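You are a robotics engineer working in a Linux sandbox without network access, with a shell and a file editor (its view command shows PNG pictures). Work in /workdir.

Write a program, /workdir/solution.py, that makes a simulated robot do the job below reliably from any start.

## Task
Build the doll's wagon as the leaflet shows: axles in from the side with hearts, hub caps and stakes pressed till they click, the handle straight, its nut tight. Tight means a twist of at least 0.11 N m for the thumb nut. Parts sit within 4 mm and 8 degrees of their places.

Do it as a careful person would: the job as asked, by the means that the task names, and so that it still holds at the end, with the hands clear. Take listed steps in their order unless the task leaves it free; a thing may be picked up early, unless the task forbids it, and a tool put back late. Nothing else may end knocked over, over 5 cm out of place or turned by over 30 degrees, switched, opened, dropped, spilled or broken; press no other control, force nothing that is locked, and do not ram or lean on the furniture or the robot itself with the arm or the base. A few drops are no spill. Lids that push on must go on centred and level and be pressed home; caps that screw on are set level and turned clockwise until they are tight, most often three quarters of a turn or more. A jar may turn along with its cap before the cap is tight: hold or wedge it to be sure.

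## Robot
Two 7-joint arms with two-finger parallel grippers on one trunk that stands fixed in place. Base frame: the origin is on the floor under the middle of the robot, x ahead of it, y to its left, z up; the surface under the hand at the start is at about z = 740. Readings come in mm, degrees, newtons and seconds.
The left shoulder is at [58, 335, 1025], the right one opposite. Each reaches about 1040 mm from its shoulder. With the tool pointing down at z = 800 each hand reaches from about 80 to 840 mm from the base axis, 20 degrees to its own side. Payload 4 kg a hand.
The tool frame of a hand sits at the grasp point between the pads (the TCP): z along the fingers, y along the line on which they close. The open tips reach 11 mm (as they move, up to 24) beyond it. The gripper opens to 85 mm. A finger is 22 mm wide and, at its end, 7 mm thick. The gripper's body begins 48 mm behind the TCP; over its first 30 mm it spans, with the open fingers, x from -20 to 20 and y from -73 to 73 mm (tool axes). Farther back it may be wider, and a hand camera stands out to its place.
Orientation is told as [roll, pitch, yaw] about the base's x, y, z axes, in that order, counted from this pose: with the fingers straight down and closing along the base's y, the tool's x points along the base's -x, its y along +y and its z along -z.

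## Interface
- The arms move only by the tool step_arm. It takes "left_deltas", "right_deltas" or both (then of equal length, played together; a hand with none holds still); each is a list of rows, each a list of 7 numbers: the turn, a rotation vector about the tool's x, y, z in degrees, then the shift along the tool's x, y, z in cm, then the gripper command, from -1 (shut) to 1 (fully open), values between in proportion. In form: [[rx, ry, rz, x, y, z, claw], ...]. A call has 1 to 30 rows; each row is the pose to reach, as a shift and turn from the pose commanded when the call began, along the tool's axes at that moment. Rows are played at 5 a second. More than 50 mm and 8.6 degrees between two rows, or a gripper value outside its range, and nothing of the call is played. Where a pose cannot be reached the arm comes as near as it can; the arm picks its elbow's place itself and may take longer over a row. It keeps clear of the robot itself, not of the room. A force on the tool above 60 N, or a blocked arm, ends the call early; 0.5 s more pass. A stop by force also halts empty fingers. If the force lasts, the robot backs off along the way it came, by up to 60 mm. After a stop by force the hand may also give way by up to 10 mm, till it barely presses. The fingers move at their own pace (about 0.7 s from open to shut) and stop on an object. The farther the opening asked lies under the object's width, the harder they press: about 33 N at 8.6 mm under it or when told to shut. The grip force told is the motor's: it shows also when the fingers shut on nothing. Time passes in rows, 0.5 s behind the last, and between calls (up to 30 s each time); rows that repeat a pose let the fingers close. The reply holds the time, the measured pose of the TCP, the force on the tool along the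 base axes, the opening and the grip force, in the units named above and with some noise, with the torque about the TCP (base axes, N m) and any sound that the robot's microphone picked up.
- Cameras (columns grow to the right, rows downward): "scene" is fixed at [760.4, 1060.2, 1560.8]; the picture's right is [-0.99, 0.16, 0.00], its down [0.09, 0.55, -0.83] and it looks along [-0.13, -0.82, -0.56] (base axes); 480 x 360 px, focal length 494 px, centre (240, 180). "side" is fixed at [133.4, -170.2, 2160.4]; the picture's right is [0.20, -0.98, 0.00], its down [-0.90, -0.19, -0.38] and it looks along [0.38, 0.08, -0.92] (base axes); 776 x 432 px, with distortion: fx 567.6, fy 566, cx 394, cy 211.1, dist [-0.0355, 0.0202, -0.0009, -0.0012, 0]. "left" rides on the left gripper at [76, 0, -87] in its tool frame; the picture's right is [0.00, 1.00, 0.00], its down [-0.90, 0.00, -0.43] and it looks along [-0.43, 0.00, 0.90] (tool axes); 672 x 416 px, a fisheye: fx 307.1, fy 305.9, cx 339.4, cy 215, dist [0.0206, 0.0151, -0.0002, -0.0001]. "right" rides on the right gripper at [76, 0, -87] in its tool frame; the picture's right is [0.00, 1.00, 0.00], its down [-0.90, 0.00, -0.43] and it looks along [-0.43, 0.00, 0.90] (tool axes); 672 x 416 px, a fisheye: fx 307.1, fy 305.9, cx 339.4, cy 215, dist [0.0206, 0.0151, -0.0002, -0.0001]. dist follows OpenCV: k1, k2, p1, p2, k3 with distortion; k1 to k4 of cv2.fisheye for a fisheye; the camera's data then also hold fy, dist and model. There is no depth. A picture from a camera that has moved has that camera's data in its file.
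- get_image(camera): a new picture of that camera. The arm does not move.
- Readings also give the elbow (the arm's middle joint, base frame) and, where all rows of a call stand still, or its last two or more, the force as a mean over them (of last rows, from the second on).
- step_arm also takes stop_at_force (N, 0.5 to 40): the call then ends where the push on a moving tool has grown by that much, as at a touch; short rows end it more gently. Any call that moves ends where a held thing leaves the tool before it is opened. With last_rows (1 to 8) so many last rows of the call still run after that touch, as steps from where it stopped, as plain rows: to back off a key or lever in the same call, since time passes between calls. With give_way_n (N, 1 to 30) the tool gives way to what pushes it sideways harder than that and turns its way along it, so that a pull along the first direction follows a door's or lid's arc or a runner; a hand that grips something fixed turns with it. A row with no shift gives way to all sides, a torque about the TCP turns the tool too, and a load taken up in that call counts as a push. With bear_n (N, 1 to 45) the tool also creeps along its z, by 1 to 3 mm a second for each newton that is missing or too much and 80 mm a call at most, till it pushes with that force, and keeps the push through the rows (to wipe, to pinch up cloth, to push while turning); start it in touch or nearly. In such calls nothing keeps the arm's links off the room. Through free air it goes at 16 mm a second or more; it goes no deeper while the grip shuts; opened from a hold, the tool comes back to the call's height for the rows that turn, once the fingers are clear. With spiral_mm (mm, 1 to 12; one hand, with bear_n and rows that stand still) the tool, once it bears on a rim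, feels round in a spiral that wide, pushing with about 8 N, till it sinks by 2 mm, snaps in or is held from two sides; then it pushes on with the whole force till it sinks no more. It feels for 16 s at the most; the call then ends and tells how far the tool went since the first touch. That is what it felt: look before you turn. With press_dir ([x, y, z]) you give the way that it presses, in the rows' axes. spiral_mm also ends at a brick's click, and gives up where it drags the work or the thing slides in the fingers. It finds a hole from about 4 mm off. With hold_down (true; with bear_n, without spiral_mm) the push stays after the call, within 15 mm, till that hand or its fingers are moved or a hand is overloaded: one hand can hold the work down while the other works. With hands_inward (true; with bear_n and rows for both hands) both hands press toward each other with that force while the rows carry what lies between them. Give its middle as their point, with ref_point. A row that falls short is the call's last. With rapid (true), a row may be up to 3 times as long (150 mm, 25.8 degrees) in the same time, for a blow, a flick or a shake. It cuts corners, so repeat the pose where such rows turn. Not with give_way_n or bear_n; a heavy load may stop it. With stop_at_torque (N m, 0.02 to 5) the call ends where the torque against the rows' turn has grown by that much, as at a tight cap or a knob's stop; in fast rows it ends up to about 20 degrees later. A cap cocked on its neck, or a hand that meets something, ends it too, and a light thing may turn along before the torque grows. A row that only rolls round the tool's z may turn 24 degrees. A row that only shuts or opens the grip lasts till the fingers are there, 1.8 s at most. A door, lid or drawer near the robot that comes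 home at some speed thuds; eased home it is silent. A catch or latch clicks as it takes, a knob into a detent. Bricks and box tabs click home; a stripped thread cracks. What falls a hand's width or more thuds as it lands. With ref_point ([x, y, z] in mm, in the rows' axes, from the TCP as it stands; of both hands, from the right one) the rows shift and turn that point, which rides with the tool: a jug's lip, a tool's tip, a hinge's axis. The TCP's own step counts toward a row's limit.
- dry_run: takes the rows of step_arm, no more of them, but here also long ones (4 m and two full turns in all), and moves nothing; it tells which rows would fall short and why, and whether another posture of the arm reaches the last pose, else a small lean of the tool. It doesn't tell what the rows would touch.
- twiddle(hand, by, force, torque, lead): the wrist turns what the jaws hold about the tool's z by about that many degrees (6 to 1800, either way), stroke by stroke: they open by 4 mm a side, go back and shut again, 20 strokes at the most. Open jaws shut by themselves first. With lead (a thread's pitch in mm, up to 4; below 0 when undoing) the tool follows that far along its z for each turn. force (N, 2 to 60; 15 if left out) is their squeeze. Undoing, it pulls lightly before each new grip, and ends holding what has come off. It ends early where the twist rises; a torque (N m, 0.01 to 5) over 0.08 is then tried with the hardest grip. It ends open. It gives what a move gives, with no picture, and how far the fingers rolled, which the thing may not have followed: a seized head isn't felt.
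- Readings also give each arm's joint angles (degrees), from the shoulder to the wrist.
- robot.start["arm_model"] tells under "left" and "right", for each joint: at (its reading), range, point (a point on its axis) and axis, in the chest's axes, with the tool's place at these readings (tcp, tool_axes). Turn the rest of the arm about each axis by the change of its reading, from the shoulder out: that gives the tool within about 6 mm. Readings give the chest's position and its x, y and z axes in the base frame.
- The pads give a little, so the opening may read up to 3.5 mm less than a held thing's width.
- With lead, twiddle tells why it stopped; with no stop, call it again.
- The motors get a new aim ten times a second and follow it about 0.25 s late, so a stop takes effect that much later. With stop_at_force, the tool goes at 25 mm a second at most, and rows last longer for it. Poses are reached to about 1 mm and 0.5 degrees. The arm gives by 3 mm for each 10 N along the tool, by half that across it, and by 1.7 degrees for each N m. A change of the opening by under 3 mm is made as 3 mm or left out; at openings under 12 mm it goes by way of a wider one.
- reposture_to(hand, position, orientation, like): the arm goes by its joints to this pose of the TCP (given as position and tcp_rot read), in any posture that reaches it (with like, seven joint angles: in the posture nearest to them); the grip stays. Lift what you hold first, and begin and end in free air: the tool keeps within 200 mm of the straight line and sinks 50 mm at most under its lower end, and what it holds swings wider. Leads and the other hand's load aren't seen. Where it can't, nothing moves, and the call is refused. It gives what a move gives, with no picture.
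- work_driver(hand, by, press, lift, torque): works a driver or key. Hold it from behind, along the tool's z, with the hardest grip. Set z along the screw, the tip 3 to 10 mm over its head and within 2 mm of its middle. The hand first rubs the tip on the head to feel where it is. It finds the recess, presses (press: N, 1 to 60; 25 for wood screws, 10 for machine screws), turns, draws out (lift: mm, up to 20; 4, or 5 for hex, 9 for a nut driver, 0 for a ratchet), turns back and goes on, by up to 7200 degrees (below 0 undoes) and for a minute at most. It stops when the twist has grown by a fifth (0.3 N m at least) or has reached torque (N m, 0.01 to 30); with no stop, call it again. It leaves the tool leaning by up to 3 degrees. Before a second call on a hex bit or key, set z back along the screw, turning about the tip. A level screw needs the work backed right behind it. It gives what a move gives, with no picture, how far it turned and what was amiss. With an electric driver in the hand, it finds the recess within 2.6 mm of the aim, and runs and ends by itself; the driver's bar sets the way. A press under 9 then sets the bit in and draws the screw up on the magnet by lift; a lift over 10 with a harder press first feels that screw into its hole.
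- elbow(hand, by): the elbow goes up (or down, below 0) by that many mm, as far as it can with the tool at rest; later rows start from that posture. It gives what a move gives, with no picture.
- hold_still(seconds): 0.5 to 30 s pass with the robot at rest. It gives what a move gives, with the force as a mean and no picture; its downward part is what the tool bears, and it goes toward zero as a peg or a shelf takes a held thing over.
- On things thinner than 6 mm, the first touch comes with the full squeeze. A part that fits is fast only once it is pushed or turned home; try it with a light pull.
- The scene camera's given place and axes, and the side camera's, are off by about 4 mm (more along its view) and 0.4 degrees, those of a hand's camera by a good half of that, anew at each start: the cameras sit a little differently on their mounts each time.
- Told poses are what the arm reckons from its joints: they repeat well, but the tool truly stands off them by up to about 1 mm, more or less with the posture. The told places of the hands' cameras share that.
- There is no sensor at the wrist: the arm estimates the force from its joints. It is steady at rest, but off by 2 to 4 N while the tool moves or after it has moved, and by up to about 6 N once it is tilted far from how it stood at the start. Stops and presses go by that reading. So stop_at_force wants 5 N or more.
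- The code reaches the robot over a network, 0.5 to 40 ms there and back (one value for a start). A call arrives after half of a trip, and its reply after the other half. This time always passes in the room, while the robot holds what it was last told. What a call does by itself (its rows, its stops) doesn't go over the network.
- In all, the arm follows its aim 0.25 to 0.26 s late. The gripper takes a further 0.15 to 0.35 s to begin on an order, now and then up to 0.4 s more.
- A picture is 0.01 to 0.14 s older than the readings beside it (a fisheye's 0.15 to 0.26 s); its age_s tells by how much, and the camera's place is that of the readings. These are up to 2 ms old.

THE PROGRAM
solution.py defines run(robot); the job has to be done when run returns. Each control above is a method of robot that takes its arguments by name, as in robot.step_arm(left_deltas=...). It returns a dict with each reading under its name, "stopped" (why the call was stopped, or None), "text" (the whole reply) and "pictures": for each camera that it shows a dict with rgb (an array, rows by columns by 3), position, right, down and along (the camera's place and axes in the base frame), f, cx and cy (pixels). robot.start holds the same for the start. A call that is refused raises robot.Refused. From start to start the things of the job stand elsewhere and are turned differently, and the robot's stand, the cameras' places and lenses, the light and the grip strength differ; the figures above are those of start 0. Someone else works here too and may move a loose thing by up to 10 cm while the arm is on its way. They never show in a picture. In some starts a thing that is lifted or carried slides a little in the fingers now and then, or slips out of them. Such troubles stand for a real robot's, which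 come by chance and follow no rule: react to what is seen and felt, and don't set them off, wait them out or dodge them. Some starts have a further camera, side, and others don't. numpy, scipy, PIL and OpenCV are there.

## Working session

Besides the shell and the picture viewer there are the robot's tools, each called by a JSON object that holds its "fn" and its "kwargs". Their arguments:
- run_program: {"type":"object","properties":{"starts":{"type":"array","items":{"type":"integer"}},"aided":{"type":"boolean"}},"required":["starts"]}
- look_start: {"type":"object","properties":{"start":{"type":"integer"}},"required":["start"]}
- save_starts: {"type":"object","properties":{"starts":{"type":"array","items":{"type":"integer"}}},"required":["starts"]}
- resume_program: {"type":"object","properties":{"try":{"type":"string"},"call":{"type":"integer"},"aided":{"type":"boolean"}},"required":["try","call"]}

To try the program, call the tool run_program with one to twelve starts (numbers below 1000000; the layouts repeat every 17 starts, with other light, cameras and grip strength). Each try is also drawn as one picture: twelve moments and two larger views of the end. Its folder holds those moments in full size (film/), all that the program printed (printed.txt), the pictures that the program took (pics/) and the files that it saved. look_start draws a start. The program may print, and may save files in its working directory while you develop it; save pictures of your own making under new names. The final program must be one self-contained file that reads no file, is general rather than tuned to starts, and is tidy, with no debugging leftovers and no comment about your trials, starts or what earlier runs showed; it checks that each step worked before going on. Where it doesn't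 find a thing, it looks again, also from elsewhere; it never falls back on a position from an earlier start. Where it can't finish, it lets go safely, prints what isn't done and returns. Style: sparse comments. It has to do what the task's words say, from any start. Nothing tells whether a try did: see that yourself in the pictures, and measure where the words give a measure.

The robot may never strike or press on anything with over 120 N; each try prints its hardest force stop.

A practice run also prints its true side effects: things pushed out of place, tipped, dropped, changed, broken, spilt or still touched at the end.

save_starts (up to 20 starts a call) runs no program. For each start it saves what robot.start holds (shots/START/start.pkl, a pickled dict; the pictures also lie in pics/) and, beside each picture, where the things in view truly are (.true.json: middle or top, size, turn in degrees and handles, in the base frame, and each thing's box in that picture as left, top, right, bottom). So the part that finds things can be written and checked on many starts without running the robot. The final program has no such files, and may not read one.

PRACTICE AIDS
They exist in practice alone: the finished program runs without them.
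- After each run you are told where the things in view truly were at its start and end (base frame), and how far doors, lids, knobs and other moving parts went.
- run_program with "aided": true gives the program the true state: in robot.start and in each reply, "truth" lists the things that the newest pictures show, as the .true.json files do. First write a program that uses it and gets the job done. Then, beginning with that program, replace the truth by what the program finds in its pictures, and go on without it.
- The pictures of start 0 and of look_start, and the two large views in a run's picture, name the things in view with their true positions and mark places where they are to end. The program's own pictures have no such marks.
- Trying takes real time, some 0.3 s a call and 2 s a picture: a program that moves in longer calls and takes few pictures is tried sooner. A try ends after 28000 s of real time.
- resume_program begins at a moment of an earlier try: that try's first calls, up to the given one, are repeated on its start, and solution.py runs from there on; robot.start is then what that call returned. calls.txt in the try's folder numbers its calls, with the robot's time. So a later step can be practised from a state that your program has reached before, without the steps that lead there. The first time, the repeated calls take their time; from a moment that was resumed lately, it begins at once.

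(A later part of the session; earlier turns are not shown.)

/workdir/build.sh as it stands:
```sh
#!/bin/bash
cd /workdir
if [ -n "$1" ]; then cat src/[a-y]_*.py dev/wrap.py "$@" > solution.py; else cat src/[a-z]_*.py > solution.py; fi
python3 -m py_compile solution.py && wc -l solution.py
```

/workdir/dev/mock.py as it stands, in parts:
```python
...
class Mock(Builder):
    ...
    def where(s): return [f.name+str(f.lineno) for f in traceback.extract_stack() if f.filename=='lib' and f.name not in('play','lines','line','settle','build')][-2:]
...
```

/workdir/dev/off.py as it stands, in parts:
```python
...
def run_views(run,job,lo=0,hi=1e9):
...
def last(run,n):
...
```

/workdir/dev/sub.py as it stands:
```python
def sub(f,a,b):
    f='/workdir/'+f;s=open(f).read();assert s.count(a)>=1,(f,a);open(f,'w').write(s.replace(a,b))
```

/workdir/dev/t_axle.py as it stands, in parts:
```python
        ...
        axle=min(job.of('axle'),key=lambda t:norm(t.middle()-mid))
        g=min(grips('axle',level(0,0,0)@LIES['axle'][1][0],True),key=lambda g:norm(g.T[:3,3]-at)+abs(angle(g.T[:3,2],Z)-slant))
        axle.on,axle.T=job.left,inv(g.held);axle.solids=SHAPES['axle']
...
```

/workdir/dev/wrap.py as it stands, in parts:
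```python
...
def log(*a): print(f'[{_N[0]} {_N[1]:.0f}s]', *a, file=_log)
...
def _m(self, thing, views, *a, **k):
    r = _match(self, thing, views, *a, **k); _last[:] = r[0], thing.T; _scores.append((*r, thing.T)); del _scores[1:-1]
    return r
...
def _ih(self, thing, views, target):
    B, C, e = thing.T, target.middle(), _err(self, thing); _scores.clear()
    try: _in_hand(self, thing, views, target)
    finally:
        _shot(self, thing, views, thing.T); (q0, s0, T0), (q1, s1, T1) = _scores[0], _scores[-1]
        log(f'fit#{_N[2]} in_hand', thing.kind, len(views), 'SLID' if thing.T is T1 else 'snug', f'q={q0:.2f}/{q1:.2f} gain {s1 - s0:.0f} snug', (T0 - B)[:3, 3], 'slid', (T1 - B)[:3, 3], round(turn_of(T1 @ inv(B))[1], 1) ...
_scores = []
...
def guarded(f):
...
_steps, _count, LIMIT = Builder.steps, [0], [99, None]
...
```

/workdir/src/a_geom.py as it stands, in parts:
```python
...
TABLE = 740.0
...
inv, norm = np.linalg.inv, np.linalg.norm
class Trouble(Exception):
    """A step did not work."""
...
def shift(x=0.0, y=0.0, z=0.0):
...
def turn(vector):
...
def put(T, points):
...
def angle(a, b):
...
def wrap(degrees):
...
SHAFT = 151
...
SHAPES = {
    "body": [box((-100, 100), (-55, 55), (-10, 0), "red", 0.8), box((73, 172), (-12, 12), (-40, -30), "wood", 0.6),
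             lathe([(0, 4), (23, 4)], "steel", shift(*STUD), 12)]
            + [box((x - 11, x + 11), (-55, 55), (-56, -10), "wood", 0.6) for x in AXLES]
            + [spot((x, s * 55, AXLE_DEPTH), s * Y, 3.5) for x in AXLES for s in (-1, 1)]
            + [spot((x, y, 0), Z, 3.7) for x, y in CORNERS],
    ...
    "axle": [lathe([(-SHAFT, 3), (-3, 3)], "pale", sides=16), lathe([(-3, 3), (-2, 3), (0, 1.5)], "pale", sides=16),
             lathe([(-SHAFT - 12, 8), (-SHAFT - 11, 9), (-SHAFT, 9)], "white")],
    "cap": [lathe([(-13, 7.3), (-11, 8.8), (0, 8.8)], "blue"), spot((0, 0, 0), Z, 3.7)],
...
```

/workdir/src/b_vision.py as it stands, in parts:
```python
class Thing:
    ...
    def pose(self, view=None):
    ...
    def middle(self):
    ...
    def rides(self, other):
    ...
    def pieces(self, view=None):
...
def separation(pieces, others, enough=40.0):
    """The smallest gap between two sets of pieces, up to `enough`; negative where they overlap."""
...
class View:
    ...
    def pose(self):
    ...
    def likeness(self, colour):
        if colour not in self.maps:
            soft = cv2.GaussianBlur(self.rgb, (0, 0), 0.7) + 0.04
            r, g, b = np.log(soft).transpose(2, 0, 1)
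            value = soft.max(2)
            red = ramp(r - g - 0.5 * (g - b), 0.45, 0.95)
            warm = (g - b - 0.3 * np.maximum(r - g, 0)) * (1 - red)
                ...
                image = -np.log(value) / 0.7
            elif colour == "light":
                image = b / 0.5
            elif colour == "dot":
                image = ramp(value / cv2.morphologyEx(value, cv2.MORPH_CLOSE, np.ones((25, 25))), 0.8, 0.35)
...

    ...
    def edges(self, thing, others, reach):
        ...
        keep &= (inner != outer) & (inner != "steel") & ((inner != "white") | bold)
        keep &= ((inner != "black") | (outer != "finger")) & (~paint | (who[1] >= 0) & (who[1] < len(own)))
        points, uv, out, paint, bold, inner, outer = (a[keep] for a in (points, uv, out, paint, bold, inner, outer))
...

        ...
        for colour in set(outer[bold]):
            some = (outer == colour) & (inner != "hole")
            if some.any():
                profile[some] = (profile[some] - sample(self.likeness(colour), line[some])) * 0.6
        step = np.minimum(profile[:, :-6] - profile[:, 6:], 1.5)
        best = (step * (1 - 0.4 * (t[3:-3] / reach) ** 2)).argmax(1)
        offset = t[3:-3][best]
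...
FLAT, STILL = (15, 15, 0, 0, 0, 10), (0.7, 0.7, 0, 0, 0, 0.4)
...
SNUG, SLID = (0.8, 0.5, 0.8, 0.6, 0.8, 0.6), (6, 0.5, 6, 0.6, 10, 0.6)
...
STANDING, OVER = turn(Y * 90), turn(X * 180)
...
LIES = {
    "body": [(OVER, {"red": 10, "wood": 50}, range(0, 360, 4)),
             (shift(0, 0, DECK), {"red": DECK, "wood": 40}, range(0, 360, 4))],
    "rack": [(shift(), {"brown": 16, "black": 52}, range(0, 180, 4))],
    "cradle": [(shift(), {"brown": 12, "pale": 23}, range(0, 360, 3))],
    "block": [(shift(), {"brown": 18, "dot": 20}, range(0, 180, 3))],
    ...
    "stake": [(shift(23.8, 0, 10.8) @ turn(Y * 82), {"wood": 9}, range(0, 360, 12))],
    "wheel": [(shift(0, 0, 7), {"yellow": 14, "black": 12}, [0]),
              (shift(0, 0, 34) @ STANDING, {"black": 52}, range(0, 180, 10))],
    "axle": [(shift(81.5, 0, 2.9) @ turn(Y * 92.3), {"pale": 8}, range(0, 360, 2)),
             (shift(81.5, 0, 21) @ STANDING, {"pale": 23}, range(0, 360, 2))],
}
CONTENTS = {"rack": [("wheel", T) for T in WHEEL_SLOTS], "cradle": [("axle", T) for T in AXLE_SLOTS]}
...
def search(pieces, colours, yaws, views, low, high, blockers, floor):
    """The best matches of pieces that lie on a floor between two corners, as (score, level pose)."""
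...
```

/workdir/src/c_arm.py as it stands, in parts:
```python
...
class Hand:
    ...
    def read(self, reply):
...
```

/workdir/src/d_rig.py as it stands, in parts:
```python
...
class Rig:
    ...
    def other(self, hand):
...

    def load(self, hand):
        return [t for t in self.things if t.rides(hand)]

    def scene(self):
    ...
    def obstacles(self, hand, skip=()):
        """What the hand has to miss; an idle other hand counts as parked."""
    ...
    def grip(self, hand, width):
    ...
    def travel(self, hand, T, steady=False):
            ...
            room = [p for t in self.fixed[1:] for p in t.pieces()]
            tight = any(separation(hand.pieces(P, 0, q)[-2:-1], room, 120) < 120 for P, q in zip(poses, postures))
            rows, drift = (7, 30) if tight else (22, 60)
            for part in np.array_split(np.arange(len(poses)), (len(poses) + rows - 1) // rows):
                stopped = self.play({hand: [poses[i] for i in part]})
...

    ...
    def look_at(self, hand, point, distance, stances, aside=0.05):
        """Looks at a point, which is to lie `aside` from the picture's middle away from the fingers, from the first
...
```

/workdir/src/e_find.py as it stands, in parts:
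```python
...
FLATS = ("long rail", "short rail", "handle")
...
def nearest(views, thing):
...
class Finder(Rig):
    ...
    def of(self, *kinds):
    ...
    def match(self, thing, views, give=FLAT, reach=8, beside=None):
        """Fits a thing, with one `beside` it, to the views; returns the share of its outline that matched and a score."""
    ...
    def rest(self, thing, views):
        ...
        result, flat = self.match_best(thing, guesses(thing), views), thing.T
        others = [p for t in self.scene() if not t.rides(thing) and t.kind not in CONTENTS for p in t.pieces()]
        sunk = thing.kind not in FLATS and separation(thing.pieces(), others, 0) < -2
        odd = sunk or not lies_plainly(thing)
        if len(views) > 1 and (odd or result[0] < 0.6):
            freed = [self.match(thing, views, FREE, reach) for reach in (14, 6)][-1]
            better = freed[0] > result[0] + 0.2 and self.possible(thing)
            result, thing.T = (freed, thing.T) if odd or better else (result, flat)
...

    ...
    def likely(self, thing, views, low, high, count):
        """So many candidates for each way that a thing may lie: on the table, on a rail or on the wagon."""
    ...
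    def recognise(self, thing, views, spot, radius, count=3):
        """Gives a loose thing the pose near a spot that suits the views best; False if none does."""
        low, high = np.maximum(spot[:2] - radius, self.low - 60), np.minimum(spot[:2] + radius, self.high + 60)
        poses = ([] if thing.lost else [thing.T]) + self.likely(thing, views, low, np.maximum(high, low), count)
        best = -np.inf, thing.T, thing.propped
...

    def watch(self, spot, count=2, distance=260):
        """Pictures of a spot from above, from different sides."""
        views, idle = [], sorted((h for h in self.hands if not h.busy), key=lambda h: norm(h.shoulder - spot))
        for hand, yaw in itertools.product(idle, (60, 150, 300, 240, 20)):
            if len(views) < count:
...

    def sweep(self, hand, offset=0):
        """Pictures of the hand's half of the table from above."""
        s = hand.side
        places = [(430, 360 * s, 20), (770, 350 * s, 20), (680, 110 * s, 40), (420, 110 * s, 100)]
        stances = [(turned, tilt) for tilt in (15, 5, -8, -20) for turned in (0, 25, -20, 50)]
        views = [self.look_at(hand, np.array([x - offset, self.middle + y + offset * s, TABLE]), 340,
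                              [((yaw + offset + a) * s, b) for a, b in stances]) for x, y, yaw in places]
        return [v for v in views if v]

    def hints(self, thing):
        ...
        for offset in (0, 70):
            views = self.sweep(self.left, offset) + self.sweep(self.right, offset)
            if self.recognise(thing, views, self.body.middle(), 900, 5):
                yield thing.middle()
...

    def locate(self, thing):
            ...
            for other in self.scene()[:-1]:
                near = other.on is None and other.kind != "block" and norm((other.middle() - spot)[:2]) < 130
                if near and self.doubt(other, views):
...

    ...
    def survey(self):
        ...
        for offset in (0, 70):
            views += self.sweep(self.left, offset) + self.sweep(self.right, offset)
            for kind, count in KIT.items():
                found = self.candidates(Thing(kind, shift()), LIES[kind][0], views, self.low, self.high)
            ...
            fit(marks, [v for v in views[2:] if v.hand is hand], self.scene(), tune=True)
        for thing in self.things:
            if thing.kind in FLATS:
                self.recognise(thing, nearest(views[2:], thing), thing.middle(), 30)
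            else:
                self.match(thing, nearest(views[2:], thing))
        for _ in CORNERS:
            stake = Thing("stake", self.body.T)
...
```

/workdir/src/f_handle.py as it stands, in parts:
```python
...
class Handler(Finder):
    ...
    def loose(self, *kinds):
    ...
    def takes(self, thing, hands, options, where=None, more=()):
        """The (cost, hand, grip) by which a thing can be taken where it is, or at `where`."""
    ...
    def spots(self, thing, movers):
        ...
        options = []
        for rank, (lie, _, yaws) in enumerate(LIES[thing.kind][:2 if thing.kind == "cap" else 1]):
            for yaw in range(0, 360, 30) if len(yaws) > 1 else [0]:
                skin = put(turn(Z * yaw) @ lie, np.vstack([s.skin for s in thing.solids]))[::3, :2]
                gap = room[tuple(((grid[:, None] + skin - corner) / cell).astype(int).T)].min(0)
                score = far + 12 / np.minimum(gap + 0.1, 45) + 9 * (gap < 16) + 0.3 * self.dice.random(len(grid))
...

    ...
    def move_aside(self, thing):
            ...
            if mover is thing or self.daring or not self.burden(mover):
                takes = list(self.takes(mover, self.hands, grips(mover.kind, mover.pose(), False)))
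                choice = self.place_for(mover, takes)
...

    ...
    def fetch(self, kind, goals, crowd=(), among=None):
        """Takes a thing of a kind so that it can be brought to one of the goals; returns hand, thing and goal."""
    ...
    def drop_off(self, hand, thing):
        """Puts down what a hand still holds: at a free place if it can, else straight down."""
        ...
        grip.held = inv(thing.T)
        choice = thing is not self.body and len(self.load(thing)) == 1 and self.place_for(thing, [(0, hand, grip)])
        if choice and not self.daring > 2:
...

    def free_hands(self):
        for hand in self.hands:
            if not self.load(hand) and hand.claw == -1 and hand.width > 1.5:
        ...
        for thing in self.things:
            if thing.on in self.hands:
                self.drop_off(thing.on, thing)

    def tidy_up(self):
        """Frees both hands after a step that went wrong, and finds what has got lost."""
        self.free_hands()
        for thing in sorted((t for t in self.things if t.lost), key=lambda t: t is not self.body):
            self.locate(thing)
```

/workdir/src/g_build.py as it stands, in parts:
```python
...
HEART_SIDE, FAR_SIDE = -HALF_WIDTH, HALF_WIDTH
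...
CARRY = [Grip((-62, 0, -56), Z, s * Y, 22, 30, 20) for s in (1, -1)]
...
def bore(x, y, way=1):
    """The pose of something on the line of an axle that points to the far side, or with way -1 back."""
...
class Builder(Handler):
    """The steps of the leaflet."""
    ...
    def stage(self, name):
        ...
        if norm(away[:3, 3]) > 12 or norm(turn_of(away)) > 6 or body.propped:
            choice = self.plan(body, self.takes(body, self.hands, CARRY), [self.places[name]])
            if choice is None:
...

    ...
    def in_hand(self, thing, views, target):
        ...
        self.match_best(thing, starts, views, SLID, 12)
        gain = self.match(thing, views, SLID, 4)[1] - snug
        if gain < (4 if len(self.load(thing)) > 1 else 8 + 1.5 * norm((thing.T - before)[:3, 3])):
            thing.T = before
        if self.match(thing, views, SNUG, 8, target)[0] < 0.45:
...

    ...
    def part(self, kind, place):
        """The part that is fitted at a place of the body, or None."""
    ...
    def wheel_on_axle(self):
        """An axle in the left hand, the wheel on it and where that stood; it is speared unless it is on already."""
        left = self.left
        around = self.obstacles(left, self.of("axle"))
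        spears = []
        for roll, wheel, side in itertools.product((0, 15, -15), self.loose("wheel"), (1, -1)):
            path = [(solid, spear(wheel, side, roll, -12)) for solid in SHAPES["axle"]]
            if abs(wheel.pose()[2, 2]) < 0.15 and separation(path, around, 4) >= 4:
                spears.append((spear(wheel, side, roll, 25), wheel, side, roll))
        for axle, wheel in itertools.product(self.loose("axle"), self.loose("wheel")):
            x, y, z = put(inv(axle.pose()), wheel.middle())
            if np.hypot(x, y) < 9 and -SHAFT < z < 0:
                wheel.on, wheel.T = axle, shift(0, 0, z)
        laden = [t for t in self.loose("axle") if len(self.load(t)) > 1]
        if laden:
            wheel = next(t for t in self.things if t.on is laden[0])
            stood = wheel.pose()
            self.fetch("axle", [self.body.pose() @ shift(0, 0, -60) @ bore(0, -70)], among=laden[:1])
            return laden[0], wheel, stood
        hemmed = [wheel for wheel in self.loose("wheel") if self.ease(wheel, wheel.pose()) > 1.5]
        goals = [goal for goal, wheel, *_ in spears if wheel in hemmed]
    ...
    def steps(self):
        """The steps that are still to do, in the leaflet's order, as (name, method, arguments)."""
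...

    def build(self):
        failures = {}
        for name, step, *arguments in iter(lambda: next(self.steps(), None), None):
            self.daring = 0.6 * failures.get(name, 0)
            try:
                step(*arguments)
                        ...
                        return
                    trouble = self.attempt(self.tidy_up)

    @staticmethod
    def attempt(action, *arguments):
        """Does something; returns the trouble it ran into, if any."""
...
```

```bash
cd /workdir && cat > /tmp/e.py <<'EOF'
exec(open('dev/sub.py').read())
sub('src/d_rig.py','''            tight = any(separation(hand.pieces(P, 0, q)[-2:-1], room, 120) < 120 for P, q in zip(poses, postures))
            rows, drift = (7, 30) if tight else (22, 60)
''','''            gap = min(separation(hand.pieces(P, 0, q)[-2:-1], room, 310) for P, q in zip(poses, postures))
            rows, drift = max(int(gap / 14), 3), np.clip(gap / 4, 20, 60)
''')
sub('src/d_rig.py','''    def load(self, hand):''','''    def idle(self):
        return [hand for hand in self.hands if not hand.busy]

    def load(self, hand):''')
sub('src/e_find.py','''        views, idle = [], sorted((h for h in self.hands if not h.busy), key=lambda h: norm(h.shoulder - spot))
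''','''        views, idle = [], sorted(self.idle(), key=lambda hand: norm(hand.shoulder - spot))
''')
sub('src/e_find.py','''    def sweep(self, hand, offset=0):
        """Pictures of the hand's half of the table from above."""
        s = hand.side
        places = [(430, 360 * s, 20), (770, 350 * s, 20), (680, 110 * s, 40), (420, 110 * s, 100)]
        stances = [(turned, tilt) for tilt in (15, 5, -8, -20) for turned in (0, 25, -20, 50)]
        views = [self.look_at(hand, np.array([x - offset, self.middle + y + offset * s, TABLE]), 340,
                              [((yaw + offset + a) * s, b) for a, b in stances]) for x, y, yaw in places]
        return [v for v in views if v]
''','''    def sweep(self, offset):
        """Pictures from above, each hand's of its half of the table."""
        places = [(430, 360, 20), (770, 350, 20), (680, 110, 40), (420, 110, 100)]
        stances = [(turned, tilt) for tilt in (15, 5, -8, -20) for turned in (0, 25, -20, 50)]
        views = [self.look_at(hand, np.array([x - offset, self.middle + (y + offset) * hand.side, TABLE]), 340,
                              [((yaw + offset + a) * hand.side, b) for a, b in stances])
                 for hand in self.idle() for x, y, yaw in places]
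        return [v for v in views if v]
''')
sub('src/e_find.py','''            views = self.sweep(self.left, offset) + self.sweep(self.right, offset)
''','''            views = self.sweep(offset)
''')
sub('src/e_find.py','''            views += self.sweep(self.left, offset) + self.sweep(self.right, offset)
''','''            views += self.sweep(offset)
''')
sub('src/e_find.py','''        poses = ([] if thing.lost else [thing.T]) + self.likely(''','''        poses = [thing.T] + self.likely(''')
sub('src/e_find.py','''        if len(views) > 1 and (odd or result[0] < 0.6):''','''        if len(views) > 1 and (odd or result[0] < 0.75):''')
sub('src/e_find.py','''freed[0] > result[0] + 0.2 and''','''freed[0] > result[0] + 0.15 and''')
sub('src/e_find.py','''        for thing in self.things:
            if thing.kind in FLATS:
                self.recognise(thing, nearest(views[2:], thing), thing.middle(), 30)
            else:
                self.match(thing, nearest(views[2:], thing))
''','''        for thing in self.things:
            if thing.kind in FLATS:
                self.recognise(thing, nearest(views[2:], thing), thing.middle(), 30)
            else:
                self.match(thing, nearest(views[2:], thing), *[(2, 2, 0, 0, 0, 2), 4] * (thing.kind == "wheel"))
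''')
sub('src/e_find.py','''near = other.on is None and other.kind != "block" and''','''near = other.on is None and other.kind not in ("block", *CONTENTS) and''')
sub('src/b_vision.py','''    "wheel": [(shift(0, 0, 7), {"yellow": 14, "black": 12}, [0]),
              (shift(0, 0, 34) @ STANDING, {"black": 52}, range(0, 180, 10))],
    "axle": [(shift(81.5, 0, 2.9) @ turn(Y * 92.3), {"pale": 8}, range(0, 360, 2)),
             (shift(81.5, 0, 21) @ STANDING, {"pale": 23}, range(0, 360, 2))],
''','''    "wheel": [(shift(0, 0, 7), {"yellow": 14, "black": 12}, [0])]
             + [(shift(0, 0, z) @ STANDING, {"black": z + 18}, range(0, 180, 10)) for z in (34, 28)],
    "axle": [(shift(81.5, 0, z) @ turn(Y * slope), {"pale": height}, range(0, 360, 2))
             for z, slope, height in ((2.9, 92.3, 8), (44, 77, 28), (21, 90, 23))],
''')
sub('src/f_handle.py','''        for rank, (lie, _, yaws) in enumerate(LIES[thing.kind][:2 if thing.kind == "cap" else 1]):
            for yaw in range(0, 360, 30) if len(yaws) > 1 else [0]:
                skin = put(turn(Z * yaw) @ lie, np.vstack([s.skin for s in thing.solids]))[::3, :2]
''','''        laden = int(len(self.load(thing)) > 1)
        shape = np.vstack([put(inv(thing.pose()) @ T, s.skin) for t in self.load(thing) for s, T in t.pieces()])
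        for rank, (lie, _, yaws) in enumerate(LIES[thing.kind][laden:2 if laden or thing.kind == "cap" else 1]):
            for yaw in range(0, 360, 30) if len(yaws) > 1 else [0]:
                skin = put(turn(Z * yaw) @ lie, shape)[::3, :2]
''')
sub('src/f_handle.py','''self.takes(mover, self.hands, grips''','''self.takes(mover, self.idle(), grips''')
sub('src/g_build.py','''self.takes(body, self.hands, CARRY)''','''self.takes(body, self.idle(), CARRY)''')
sub('src/f_handle.py','''        choice = thing is not self.body and len(self.load(thing)) == 1 and self.place_for''','''        choice = thing is not self.body and self.place_for''')
sub('src/f_handle.py','''    def free_hands(self):
''','''    def free_hands(self, keep=()):
''')
sub('src/f_handle.py','''            if thing.on in self.hands:
                self.drop_off(thing.on, thing)

    def tidy_up(self):
        """Frees both hands after a step that went wrong, and finds what has got lost."""
        self.free_hands()
        for thing in sorted((t for t in self.things if t.lost), key=lambda t: t is not self.body):
            self.locate(thing)
''','''            if thing.on in self.hands and thing not in keep:
                self.drop_off(thing.on, thing)
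''')
sub('src/g_build.py','''    def build(self):
        failures = {}
        for name, step, *arguments in iter(lambda: next(self.steps(), None), None):
            self.daring = 0.6 * failures.get(name, 0)
''','''    def tidy_up(self):
        """Frees the hands after a step that went wrong and finds what has got lost. An axle with its wheel on
        is hard to pick up, so it waits in the hand."""
        kept = [t for t in self.of("axle") if t.on is self.left and len(self.load(t)) > 1 and self.daring < 2]
        self.free_hands(kept)
        for axle in kept:
            self.travel(self.left, self.places["axles"] @ shift(0, 0, -150) @ bore(40, -250) @ turn(Y * 3) @ inv(axle.T), steady=True)
            self.left.busy = True
        for thing in sorted((t for t in self.things if t.lost), key=lambda t: t is not self.body):
            self.locate(thing)

    def build(self):
        failures = {}
        for name, step, *arguments in iter(lambda: next(self.steps(), None), None):
            self.daring = 0.6 * failures.get(name, 0)
''')
sub('src/g_build.py','''                        return
                    trouble = self.attempt(self.tidy_up)''','''                        return
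                    self.daring = 0.6 * failures[name]
                    trouble = self.attempt(self.tidy_up)''')
sub('src/g_build.py','''        left = self.left
        around = self.obstacles(left, self.of("axle"))
        spears = []
''','''        left = self.left
        for axle, wheel in itertools.product(self.loose("axle"), self.loose("wheel")):
            x, y, z = put(inv(axle.pose()), wheel.middle())
            if np.hypot(x, y) < 12 and -SHAFT < z < 0 and abs(wheel.T[:3, 2] @ axle.T[:3, 2]) > 0.85:
                wheel.on, wheel.T = axle, shift(0, 0, z)
        for wheel in (t for t in self.of("wheel") if t.on in self.of("axle")):
            stood = wheel.pose()
            if wheel.on.on is None:
                self.fetch("axle", [self.body.pose() @ shift(0, 0, -60) @ bore(0, -70)], among=[wheel.on])
            return wheel.on, wheel, stood
        around = self.obstacles(left, self.of("axle"))
        spears = []
''')
sub('src/g_build.py','''        for axle, wheel in itertools.product(self.loose("axle"), self.loose("wheel")):
            x, y, z = put(inv(axle.pose()), wheel.middle())
            if np.hypot(x, y) < 9 and -SHAFT < z < 0:
                wheel.on, wheel.T = axle, shift(0, 0, z)
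        laden = [t for t in self.loose("axle") if len(self.load(t)) > 1]
        if laden:
            wheel = next(t for t in self.things if t.on is laden[0])
            stood = wheel.pose()
            self.fetch("axle", [self.body.pose() @ shift(0, 0, -60) @ bore(0, -70)], among=laden[:1])
            return laden[0], wheel, stood
''','')
EOF
python3 /tmp/e.py; cat dev/mock.py | head -120; cat mk
```

```text
exec(open('/workdir/dev/maps.py').read().split("if __name__")[0])
import traceback
class Mock(Builder):
    def __init__(s,path,seed=0):
        j=load(path);s.__dict__.update(j.__dict__)
        s.clicks=0;s.zones={};s.daring=0.;s.dice=np.random.default_rng(1);s.places={};s.fast=set();s.overview=None;s.inspected=False
        s.middle=s.of('block')[0].T[1,3];s.t=0;s.expect={};s.notes=[];s.stroke=0;s.step='';s.relays=0;s.target=None;s.ims=[]
        for t in s.things: t.lost=t.propped=False
        for h in s.hands:
            h.free=h.aim;h.opening=85.;n=Hand(pickle.load(open('/workdir/shots/%s/start.pkl'%path.split('start')[1].split('/')[0],'rb')),h.name);h.berth,h.parked,h.links=n.berth,n.parked,n.links
        flats=[p for t in s.of(*FLATS) for p in t.pieces()]
        rng=np.random.default_rng(seed)
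        if seed:
            for t in s.of(*FLATS,'cap','nut','stake'):
                for _ in range(50):
                    T=t.T;t.T=shift(*rng.normal(0,35,2),0)@about(t.middle(),turn(Z*rng.uniform(0,360)))@T
                    p=t.middle()
                    if 340<p[0]<890 and norm(p[:2]-[58,0])<940 and separation(t.pieces(),[p for o in s.scene() if o is not t for p in o.pieces()],8)>=8: break
                    t.T=T
            flats=[p for t in s.of(*FLATS) for p in t.pieces()]
        for t in s.of('stake'):
            p=t.middle();T=level(p[0],p[1],heading(t.T[:3,2]))@LIES['stake'][0][0]
            if separation([(x,T) for x in t.solids],flats,0)<-2: t.propped=True
            else: t.T=T
    def note(s,*a):
        m=s.step+': '+' '.join(map(str,a))
        if m not in s.notes: s.notes.append(m)
    def call(s,control,**k):
        r={'stopped':None,'text':''};s.t+=.55
        if control=='twiddle':
            s.stroke+=1;s.t+=4
            if s.stroke>5: r['stopped']='torque asked for';s.t+=27*6
        if control=='reposture_to':
            h=getattr(s,k['hand']);h.q=np.array(k['like']);0
        if control=='step_arm':
            for h in s.hands:
                rows=k.get(h.name+'_deltas')
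                if not rows: continue
                s.t+=.2*len(rows)
                w=(rows[0][6]+1)*42.5
                if w>0: s.expect[h]=0 if h.claw>-1 and h.width<w-1 and s.target is None else s.expect.get(h,0)
                h.width=w if w>0 else s.expect.get(h,0)
                prev=np.eye(4)
                for i,row in enumerate(rows):
                    D=shift(*np.array(row[3:6])*10)@turn(row[:3]);T=h.aim@D;E=inv(prev)@D;prev=D
                    if norm(E[:3,3])>50 or norm(turn_of(E))>8.6 and not (norm(turn_of(E)[:2])<.1 and norm(turn_of(E))<24): s.note('ROW TOO LONG',round(norm(E[:3,3])),round(norm(turn_of(E)),1))
                    if i==len(rows)-1 or i%4==3 and not s.travelling:
                        q,st=h.posture(T)
                        if q is None or st>1.15: s.note('STRAIN',h.name,round(st,1),T[:3,3].round(-1),None if q is None else q.round(-1))
                        if q is not None:
                            if abs(q[6]-h.q[6])>250 and not s.travelling: s.note('WRAP',h.name,s.where(),q.round(),h.q.round())
                            h.q=q
                        if not s.travelling:
                            P=h.pieces(T,h.width,h.q)
                            for o in s.scene()+[TOP]:
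                                if not o.rides(h) and o is not s.target:
                                    g=separation(P,o.pieces(),0)
                                    if g<-1.5 and not(s.step.startswith(('press','handle')) and o.kind in('stake','body')) and not(o.kind in('cap','axle') and h.width==0) and not (o.kind=='wheel' and s.step.endswith('axle') and 'let_go' in str(s.where())): s.note('HIT',h.name,o.kind,round(g),s.where(),[i for i,p in enumerate(P) if separation([p],o.pieces(),0)<0],T[:3,3].round())
                            g=separation(P,s.other(h).pieces(),8)
                            if g<4: s.note('HANDS',round(g),s.where(),h.name,T[:3,3].round(),h.q.round(),s.other(h).T[:3,3].round())
                h.T=T
        return r
    travelling=False
    def where(s): return [f.name+str(f.lineno) for f in traceback.extract_stack() if f.filename=='lib' and f.name not in('play','lines','line','settle','build')][-2:]
    def travel(s,*a,**k):
        was,s.travelling=s.travelling,True
        try: super().travel(*a,**k)
        except Trouble as e:
            h,T=a[:2];q=h.posture(T)[0];st=[f.name+str(f.lineno) for f in traceback.extract_stack()[-5:-1]]
            if q is not None:
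                ld=[(x,T@inv(h.T)@P) for t in s.load(h) for x,P in t.pieces()];w=max(h.width,42.5*(h.claw+1))
                G=lambda P:{o.kind:round(g) for o in s.scene()+[TOP,TRUNK] if not o.rides(h) and (g:=separation(P,o.pieces(),20))<20}|{'other':round(separation(P,s.other(h).pieces(),99))}
                s.note(e,h.name,st,'from',h.T[:3,3].round(),h.q.round(),G(h.pieces()),'to',T[:3,3].round(),q.round(),G(h.pieces(T,w,q)),'load',G(ld),s.other(h).busy)
                if os.environ.get('WAY') and not s.ims[9:]:
                    s.ims+=[s.ims[0]]*9;leg=s.leg(h,h.T,h.q,T,q,k.get('steady',False));print('DIRECT',leg is not None)
                    for P,qq in (list(zip(*leg))[::3] if leg else []):
                        print(P[:3,3].round(),G(h.pieces(P,w,qq)+[(x,P@inv(h.T)@Q) for t in s.load(h) for x,Q in t.pieces()]))
            raise
        finally: s.travelling=was
    def reach(s,h,t,g,*a):
        s.expect[h]=g.width;s.target=t;super().reach(h,t,g,*a)
    def let_go(s,h,*a):
        super().let_go(h,*a);s.expect[h]=0
    def look(s,h): s.t+=.6;return 'view'
    def match(s,t,v,give=None,*a):
        return 1.,100-(abs(t.T[2,3]+69) if t.kind=='wheel' and t.on and t.on is not s.body else 0)
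    def both_views(s,h,t,T):
        v=super().both_views(h,t,T)
        if len(v)<2: s.note('ONE VIEW',t.kind)
        return v
    def recognise(s,*a): return True
    def press(s,ways,most): s.clicks+=1;s.t+=6;return True
    def move_aside(s,t):
        if s.relays>16: raise SystemError('relays '+s.step+t.kind)
        s.relays+=1;super().move_aside(t)
    def tidy_up(s):
        s.fails=getattr(s,'fails',0)+1
        if s.fails>2: raise SystemError('fails')
        super().tidy_up()
    def steps(s):
        for x in super().steps():
            if s.step!=x[0] and x[0] in('second front wheel','rear left stake','last check'): s.ims.append(topmap(s.things+s.fixed[1:],s.name+' '+x[0]))
            s.step=x[0];yield x
if __name__=='__main__':
    ims=[]
    for a in sys.argv[1:]:
        n,_,seed=a.partition('.')
        job=Mock(glob.glob(f'/workdir/runs/03[67]_start{n}/mark_survey.pkl')[0],int(seed or 0));t0=time.time();job.name=a
        print('=====',a)
        try:
            job.choose_places();print({k:(*map(int,P[:2,3].round()),round(heading(P[:3,0]))) for k,P in job.places.items()})
            job.build()
        except Exception: print(traceback.format_exc()[-(1 if 'SystemError' in traceback.format_exc() else 8)*50:]);job.ims=[topmap(job.things+job.fixed[1:],a,1,job.left.pieces()+job.right.pieces())];pickle.dump([(t.kind,t.pose(),t.propped) for t in job.things],open('/tmp/last.pkl','wb'))
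        print('\n'.join(job.notes[:14]));print(a,'left',len(list(job.steps())),'relays',job.relays,'sim',round(job.t),'cpu',round(time.time()-t0));ims+=job.ims[:2];sys.stdout.flush()
    if ims: sheet(ims,f'/workdir/v/m{a}.png',W=1900)
#!/bin/bash
cd /workdir; rm -f /tmp/mk_*.txt
echo "$@" | tr ' ' '\n' | OMP_NUM_THREADS=1 xargs -P2 -I{} sh -c 'timeout 270 python3 -u dev/mock.py {} > /tmp/mk_{}.txt 2>&1'
for a in "$@"; do grep -v '^=====' /tmp/mk_$a.txt | cut -c1-${W:-260} | uniq -c | sed 's/^ *1 //' | head -${H:-9}; done
```

```bash
cd /workdir && cat > /tmp/e.py <<'EOF'
exec(open('dev/sub.py').read())
sub('src/e_find.py','''        others = [p for t in self.scene() if not t.rides(thing) and t.kind not in CONTENTS for p in t.pieces()]
''','''        others = [p for t in self.scene() for p in t.pieces()
                  if not t.rides(thing) and t.kind not in CONTENTS and {t.kind, thing.kind} != {"wheel", "axle"}]
''')
EOF
python3 /tmp/e.py; cat > /tmp/c.py <<'EOF'
exec(open('/workdir/dev/off.py').read())
def go(run,m,lo,hi,kind,spot,true,pre=None):
    job=last(run,m);V=run_views(run,job,lo,hi)[-2:]
    for t in job.of('axle'): t.solids=SHAPES['axle']
    if pre: pre(job)
    w=min(job.of(kind),key=lambda t:norm(t.middle()-spot));w.lost=True;t0=time.time()
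    r=job.recognise(w,V,np.array(spot,float),170);print(kind,[v.n for v in V],r,w.middle()-true,'tilt %.0f'%angle(w.T[:3,2],Z),w.propped,job.match(w,V,STILL),round(time.time()-t0))
def p(job):
    w=min(job.of('wheel'),key=lambda t:norm(t.middle()-(618,221,774)));w.T=shift(0,13,0)@w.T
    min(job.of('axle'),key=lambda t:norm(t.middle()-(718,298,774))).lost=True
go('044_start2',200,238,245,'wheel',(618,221,774),(626,221,774),p)
go('044_start2',200,238,282,'wheel',(618,221,774),(626,221,774),p)
def p2(job):
    for t in job.of('axle','wheel'):
        if norm(t.middle()[:2]-(533,-72))<30: t.lost=True
go('044_start7',221,208,214,'wheel',(533,-72,768),(535,-73.4,768),p2)
go('044_start7',221,214,220,'axle',(533,-72,768),(535.3,-62.6,766.3))
go('044_start7',328,320,327,'axle',(411,233,768),(416,232,767))
EOF
python3 /tmp/c.py
```

```text
wheel [241, 244] True [-0.37  0.09 -4.43] tilt 108 True (np.float64(0.8895348837209303), np.float64(139.7)) 2
wheel [276, 282] False [-7.83 -0.32  0.  ] tilt 90 False (np.float64(0.0), np.float64(0.0)) 0
wheel [211, 214] True [-0.01  1.67 -0.  ] tilt 90 False (np.float64(0.8867924528301887), np.float64(85.6)) 2
axle [217, 220] True [-0.12 -9.96 -2.01] tilt 105 False (np.float64(0.8181818181818182), np.float64(152.0)) 3
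axle [324, 327] True [0.03 0.31 0.02] tilt 77 False (np.float64(0.8036529680365296), np.float64(145.9)) 3
```

```bash
cd /workdir && cat > /tmp/e.py <<'EOF'
exec(open('dev/sub.py').read())
sub('src/a_geom.py','''(-SHAFT, 9)], "white")]''','''(-SHAFT, 9)], "ivory")]''')
sub('src/b_vision.py','''            elif colour == "light":
                image = b / 0.5
''','''            elif colour in ("light", "ivory"):
                image = b / (0.5 if colour == "light" else 0.25)
''')
sub('src/b_vision.py','''        step = np.minimum(profile[:, :-6] - profile[:, 6:], 1.5)
''','''        step = profile[:, :-6] - profile[:, 6:]
        step = np.minimum(np.where((inner == "ivory")[:, None], abs(step), step), 1.5)
''')
sub('src/b_vision.py','''some = (outer == colour) & (inner != "hole")''','''some = (outer == colour) & (inner != "hole") & (inner != "ivory")''')
EOF
python3 /tmp/e.py; sed -i "s/LIES\['axle'\]\[1\]/LIES['axle'][2]/" dev/t_axle.py; sed -i '/^go(.044_start2/d' /tmp/c.py; cat >> /tmp/c.py <<'EOF'
go('044_start2',200,230,235,'axle',(353,107,746),(353,107,746))
EOF
python3 /tmp/c.py; (python3 dev/t_axle.py 0 > /tmp/0.txt & python3 dev/t_axle.py 1 >/tmp/1.txt; wait; cat /tmp/0.txt /tmp/1.txt) 2>&1 | sed 's/  */ /g' | python3 -c "
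import sys,re,numpy as np
Q=[]
for l in sys.stdin:
    m=re.search(r'q (\S+) .*-> \[(.*?)\] tilt (\S+) tilt(\d+)',l)
    if not m: print(l);continue
    d=np.array(m[2].split(),float);Q.append(float(m[1]))
    if np.linalg.norm(d)>1.5 or abs(float(m[3])-int(m[4]))>1.2: print(l,end='')
print(np.mean(Q),min(Q))"
```

```text
wheel [211, 214] True [-0.01  1.67 -0.  ] tilt 90 False (np.float64(0.8867924528301887), np.float64(85.6)) 2
axle [217, 220] True [-0.16  0.09 -2.52] tilt 77 False (np.float64(0.8075471698113208), np.float64(178.3)) 3
axle [324, 327] True [-0.56  0.56 -1.33] tilt 77 False (np.float64(0.8223938223938224), np.float64(180.79999999999998)) 3
axle [235] True [ 198.76 -257.18   38.  ] tilt 90 True (np.float64(0.6), np.float64(9.0)) 1
start1 172 2 q 0.90 gain 6 slid [-0.2 -0.2 0.2] -> [-0.3 -0.2 0.2] tilt 87.2 tilt90 [0 0 1]
start2 141 2 q 0.91 gain 1 slid [ 0.1 -0.4 2.1] -> [ 0.2 -0.4 2.1] tilt 88.8 tilt89 [ 0 -1 0]
start4 230 2 q 0.85 gain 35 slid [ 0.2 0.8 -10.3] -> [ 0.1 1. -10.9] tilt 96.8 tilt96 [ 0 1 -1]
start7 170 2 q 0.84 gain 14 slid [-0.2 0.5 -5.2] -> [-0.1 0.5 -5.2] tilt 92.8 tilt93 [ 0 0 -1]
start13 225 2 q 0.76 gain 5 slid [-0.6 -0.2 -2.1] -> [-0.7 -0.5 -2.2] tilt 86.5 tilt90 [-1 -2 1]
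start3 179 2 q 0.89 gain 5 slid [-0.2 1.5 0. ] -> [-0.1 1.5 -0. ] tilt 86.4 tilt90 [1 1 1]
0.847857142857143 0.7
```

```bash
cd /workdir && cat > /tmp/e.py <<'EOF'
exec(open('dev/sub.py').read())
sub('src/b_vision.py','''keep &= ((inner != "black") | (outer != "finger")) &''','''keep &= (~np.isin(inner, ("black", "ivory")) | (outer != "finger")) &''')
EOF
python3 /tmp/e.py; cat > dev/t_axle.sh <<'EOF'
(python3 dev/t_axle.py 0 > /tmp/0.txt & python3 dev/t_axle.py 1 >/tmp/1.txt; wait; cat /tmp/0.txt /tmp/1.txt) 2>&1 | sed 's/  */ /g' | python3 -c "
import sys,re,numpy as np
Q=[]
for l in sys.stdin:
    m=re.search(r'q (\S+) .*-> \[(.*?)\] tilt (\S+) tilt(\d+)',l)
    if not m: print(l);continue
    d=np.array(m[2].split(),float);Q.append(float(m[1]))
    if np.linalg.norm(d)>1.5 or abs(float(m[3])-int(m[4]))>1.2: print(l,end='')
print(np.mean(Q),min(Q))"
EOF
sh dev/t_axle.sh
```

```text
start1 172 2 q 0.90 gain 6 slid [-0.2 -0.2 0.2] -> [-0.3 -0.2 0.2] tilt 87.2 tilt90 [0 0 1]
start2 141 2 q 0.91 gain 1 slid [ 0.1 -0.4 2.1] -> [ 0.2 -0.4 2.1] tilt 88.8 tilt89 [ 0 -1 0]
start4 230 2 q 0.85 gain 35 slid [ 0.2 0.8 -10.3] -> [ 0.1 1. -10.9] tilt 96.8 tilt96 [ 0 1 -1]
start7 170 2 q 0.84 gain 14 slid [-0.2 0.5 -5.2] -> [-0.1 0.5 -5.2] tilt 92.8 tilt93 [ 0 0 -1]
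start13 225 2 q 0.76 gain 5 slid [-0.6 -0.2 -2.1] -> [-0.7 -0.5 -2.2] tilt 86.5 tilt90 [-1 -2 1]
start3 179 2 q 0.89 gain 5 slid [-0.2 1.5 0. ] -> [-0.1 1.5 -0. ] tilt 86.4 tilt90 [1 1 1]
0.847857142857143 0.7
```

```bash
cd /workdir && cat > /tmp/e.py <<'EOF'
exec(open('dev/sub.py').read())
sub('src/b_vision.py','''keep &= (~np.isin(inner, ("black", "ivory")) | (outer != "finger")) &''','''keep &= ((inner != "black") | (outer != "finger")) &''')
sub('src/g_build.py','''        gain = self.match(thing, views, SLID, 4)[1] - snug
        if gain < (4 if len(self.load(thing)) > 1 else 8 + 1.5 * norm((thing.T - before)[:3, 3])):
''','''        gain = self.match(thing, views, SLID, 4)[1] - snug
        if gain < 9 + (0 if len(self.load(thing)) > 1 else 1.5 * norm((thing.T - before)[:3, 3])):
''')
sub('dev/wrap.py','''(q0, s0, T0), (q1, s1, T1) = _scores[0], _scores[-1]''','''(q0, s0, T0), (q1, s1, T1) = _scores[0], _scores[-2]''')
sub('dev/wrap.py','''del _scores[1:-1]''','''del _scores[1:-2]''')
sub('dev/wrap.py',''''SLID' if thing.T is T1 else 'snug',''',''''SLID' if s1 - s0 >= 9 else 'snug', 'final', (thing.T - B)[:3, 3],''')
EOF
python3 /tmp/e.py; sh dev/t_axle.sh; cat > dev/y2.py <<'EOF'
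LIMIT[:] = 8, None
_bv, _rc, _inj = Builder.both_views, Builder.reach, set()
def _both(self, hand, thing, T):
    if len(self.load(thing)) > 1 and 'drop' not in _inj:
        _inj.add('drop'); log('INJECT drop'); self.grip(hand, 25); self.grip(hand, 0)
    return _bv(self, hand, thing, T)
def _reach(self, hand, thing, *a):
    if thing is self.body and self.left.busy and self.part("axle", bore(62, HEART_SIDE - 14 + SHAFT)) and 'lost' not in _inj:
        _inj.add('lost'); log('INJECT lost'); thing.lost = True; raise Trouble('injected')
    return _rc(self, hand, thing, *a)
Builder.both_views, Builder.reach = _both, _reach
run = guarded(full)
EOF
W=200 ./mk 0 7 && ./build.sh dev/y2.py
```

```text
start2 141 2 q 0.91 gain 1 slid [ 0.1 -0.4 2.1] -> [ 0.2 -0.4 2.1] tilt 88.8 tilt89 [ 0 -1 0]
start4 230 2 q 0.85 gain 35 slid [ 0.2 0.8 -10.3] -> [ 0.1 1. -10.9] tilt 96.8 tilt96 [ 0 1 -1]
start7 170 2 q 0.84 gain 14 slid [-0.2 0.5 -5.2] -> [-0.1 0.5 -5.2] tilt 92.8 tilt93 [ 0 0 -1]
start13 225 2 q 0.76 gain 5 slid [-0.6 -0.2 -2.1] -> [-0.4 -0.3 -1.5] tilt 90.1 tilt90 [-1 -2 1]
0.8476190476190476 0.7
{'axles': (490, -110, 0), 'wheels': (490, -150, 180), 'upright': (480, -160, 80)}
front axle: HANDS 3 ['fit_axle1702', 'push_home1720'] left [552. -17. 800.] [35. 53.  0. 69. -0. 58. 55.] [ 552. -141.  801.]
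rear axle: HANDS 3 ['fit_axle1702', 'push_home1720'] left [428. -17. 800.] [43. 43.  0. 93. -0. 45. 47.] [ 428. -141.  801.]
0 left 0 relays 6 sim 1812 cpu 47
{'axles': (530, -130, -20), 'wheels': (490, -150, 180), 'upright': (480, -180, 70)}
front axle: HANDS 3 ['fit_axle1688', 'insert1585'] left [620. -63. 798.] [35. 66.  0. 41.  0. 73. 75.] [ 578. -180.  801.]
front axle: HANDS 3 ['fit_axle1688', 'insert1585'] left [620. -64. 798.] [35. 66.  0. 41.  0. 73. 75.] [ 578. -180.  801.]
front axle: HANDS 3 ['fit_axle1693', 'grip756'] left [620. -64. 798.] [35. 66.  0. 41.  0. 73. 75.] [ 578. -180.  801.]
front axle: HANDS 3 ['fit_axle1696'] left [620. -63. 798.] [35. 66.  0. 41.  0. 73. 75.] [ 578. -180.  801.]
front axle: HANDS 3 ['fit_axle1696'] left [620. -64. 798.] [35. 66.  0. 41.  0. 73. 75.] [ 578. -180.  801.]
front axle: HANDS 3 ['let_go1294', 'grip756'] left [620. -64. 798.] [35. 66.  0. 41.  0. 73. 75.] [ 578. -180.  801.]
front axle: HANDS 3 ['fit_axle1702', 'push_home1720'] left [620. -64. 800.] [35. 66.  0. 41.  0. 74. 75.] [ 578. -180.  801.]
rear axle: HANDS 3 ['fit_axle1688', 'insert1585'] left [504. -21. 798.] [38. 49.  0. 79.  0. 52. 72.] [ 461. -138.  801.]
2176 solution.py
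```

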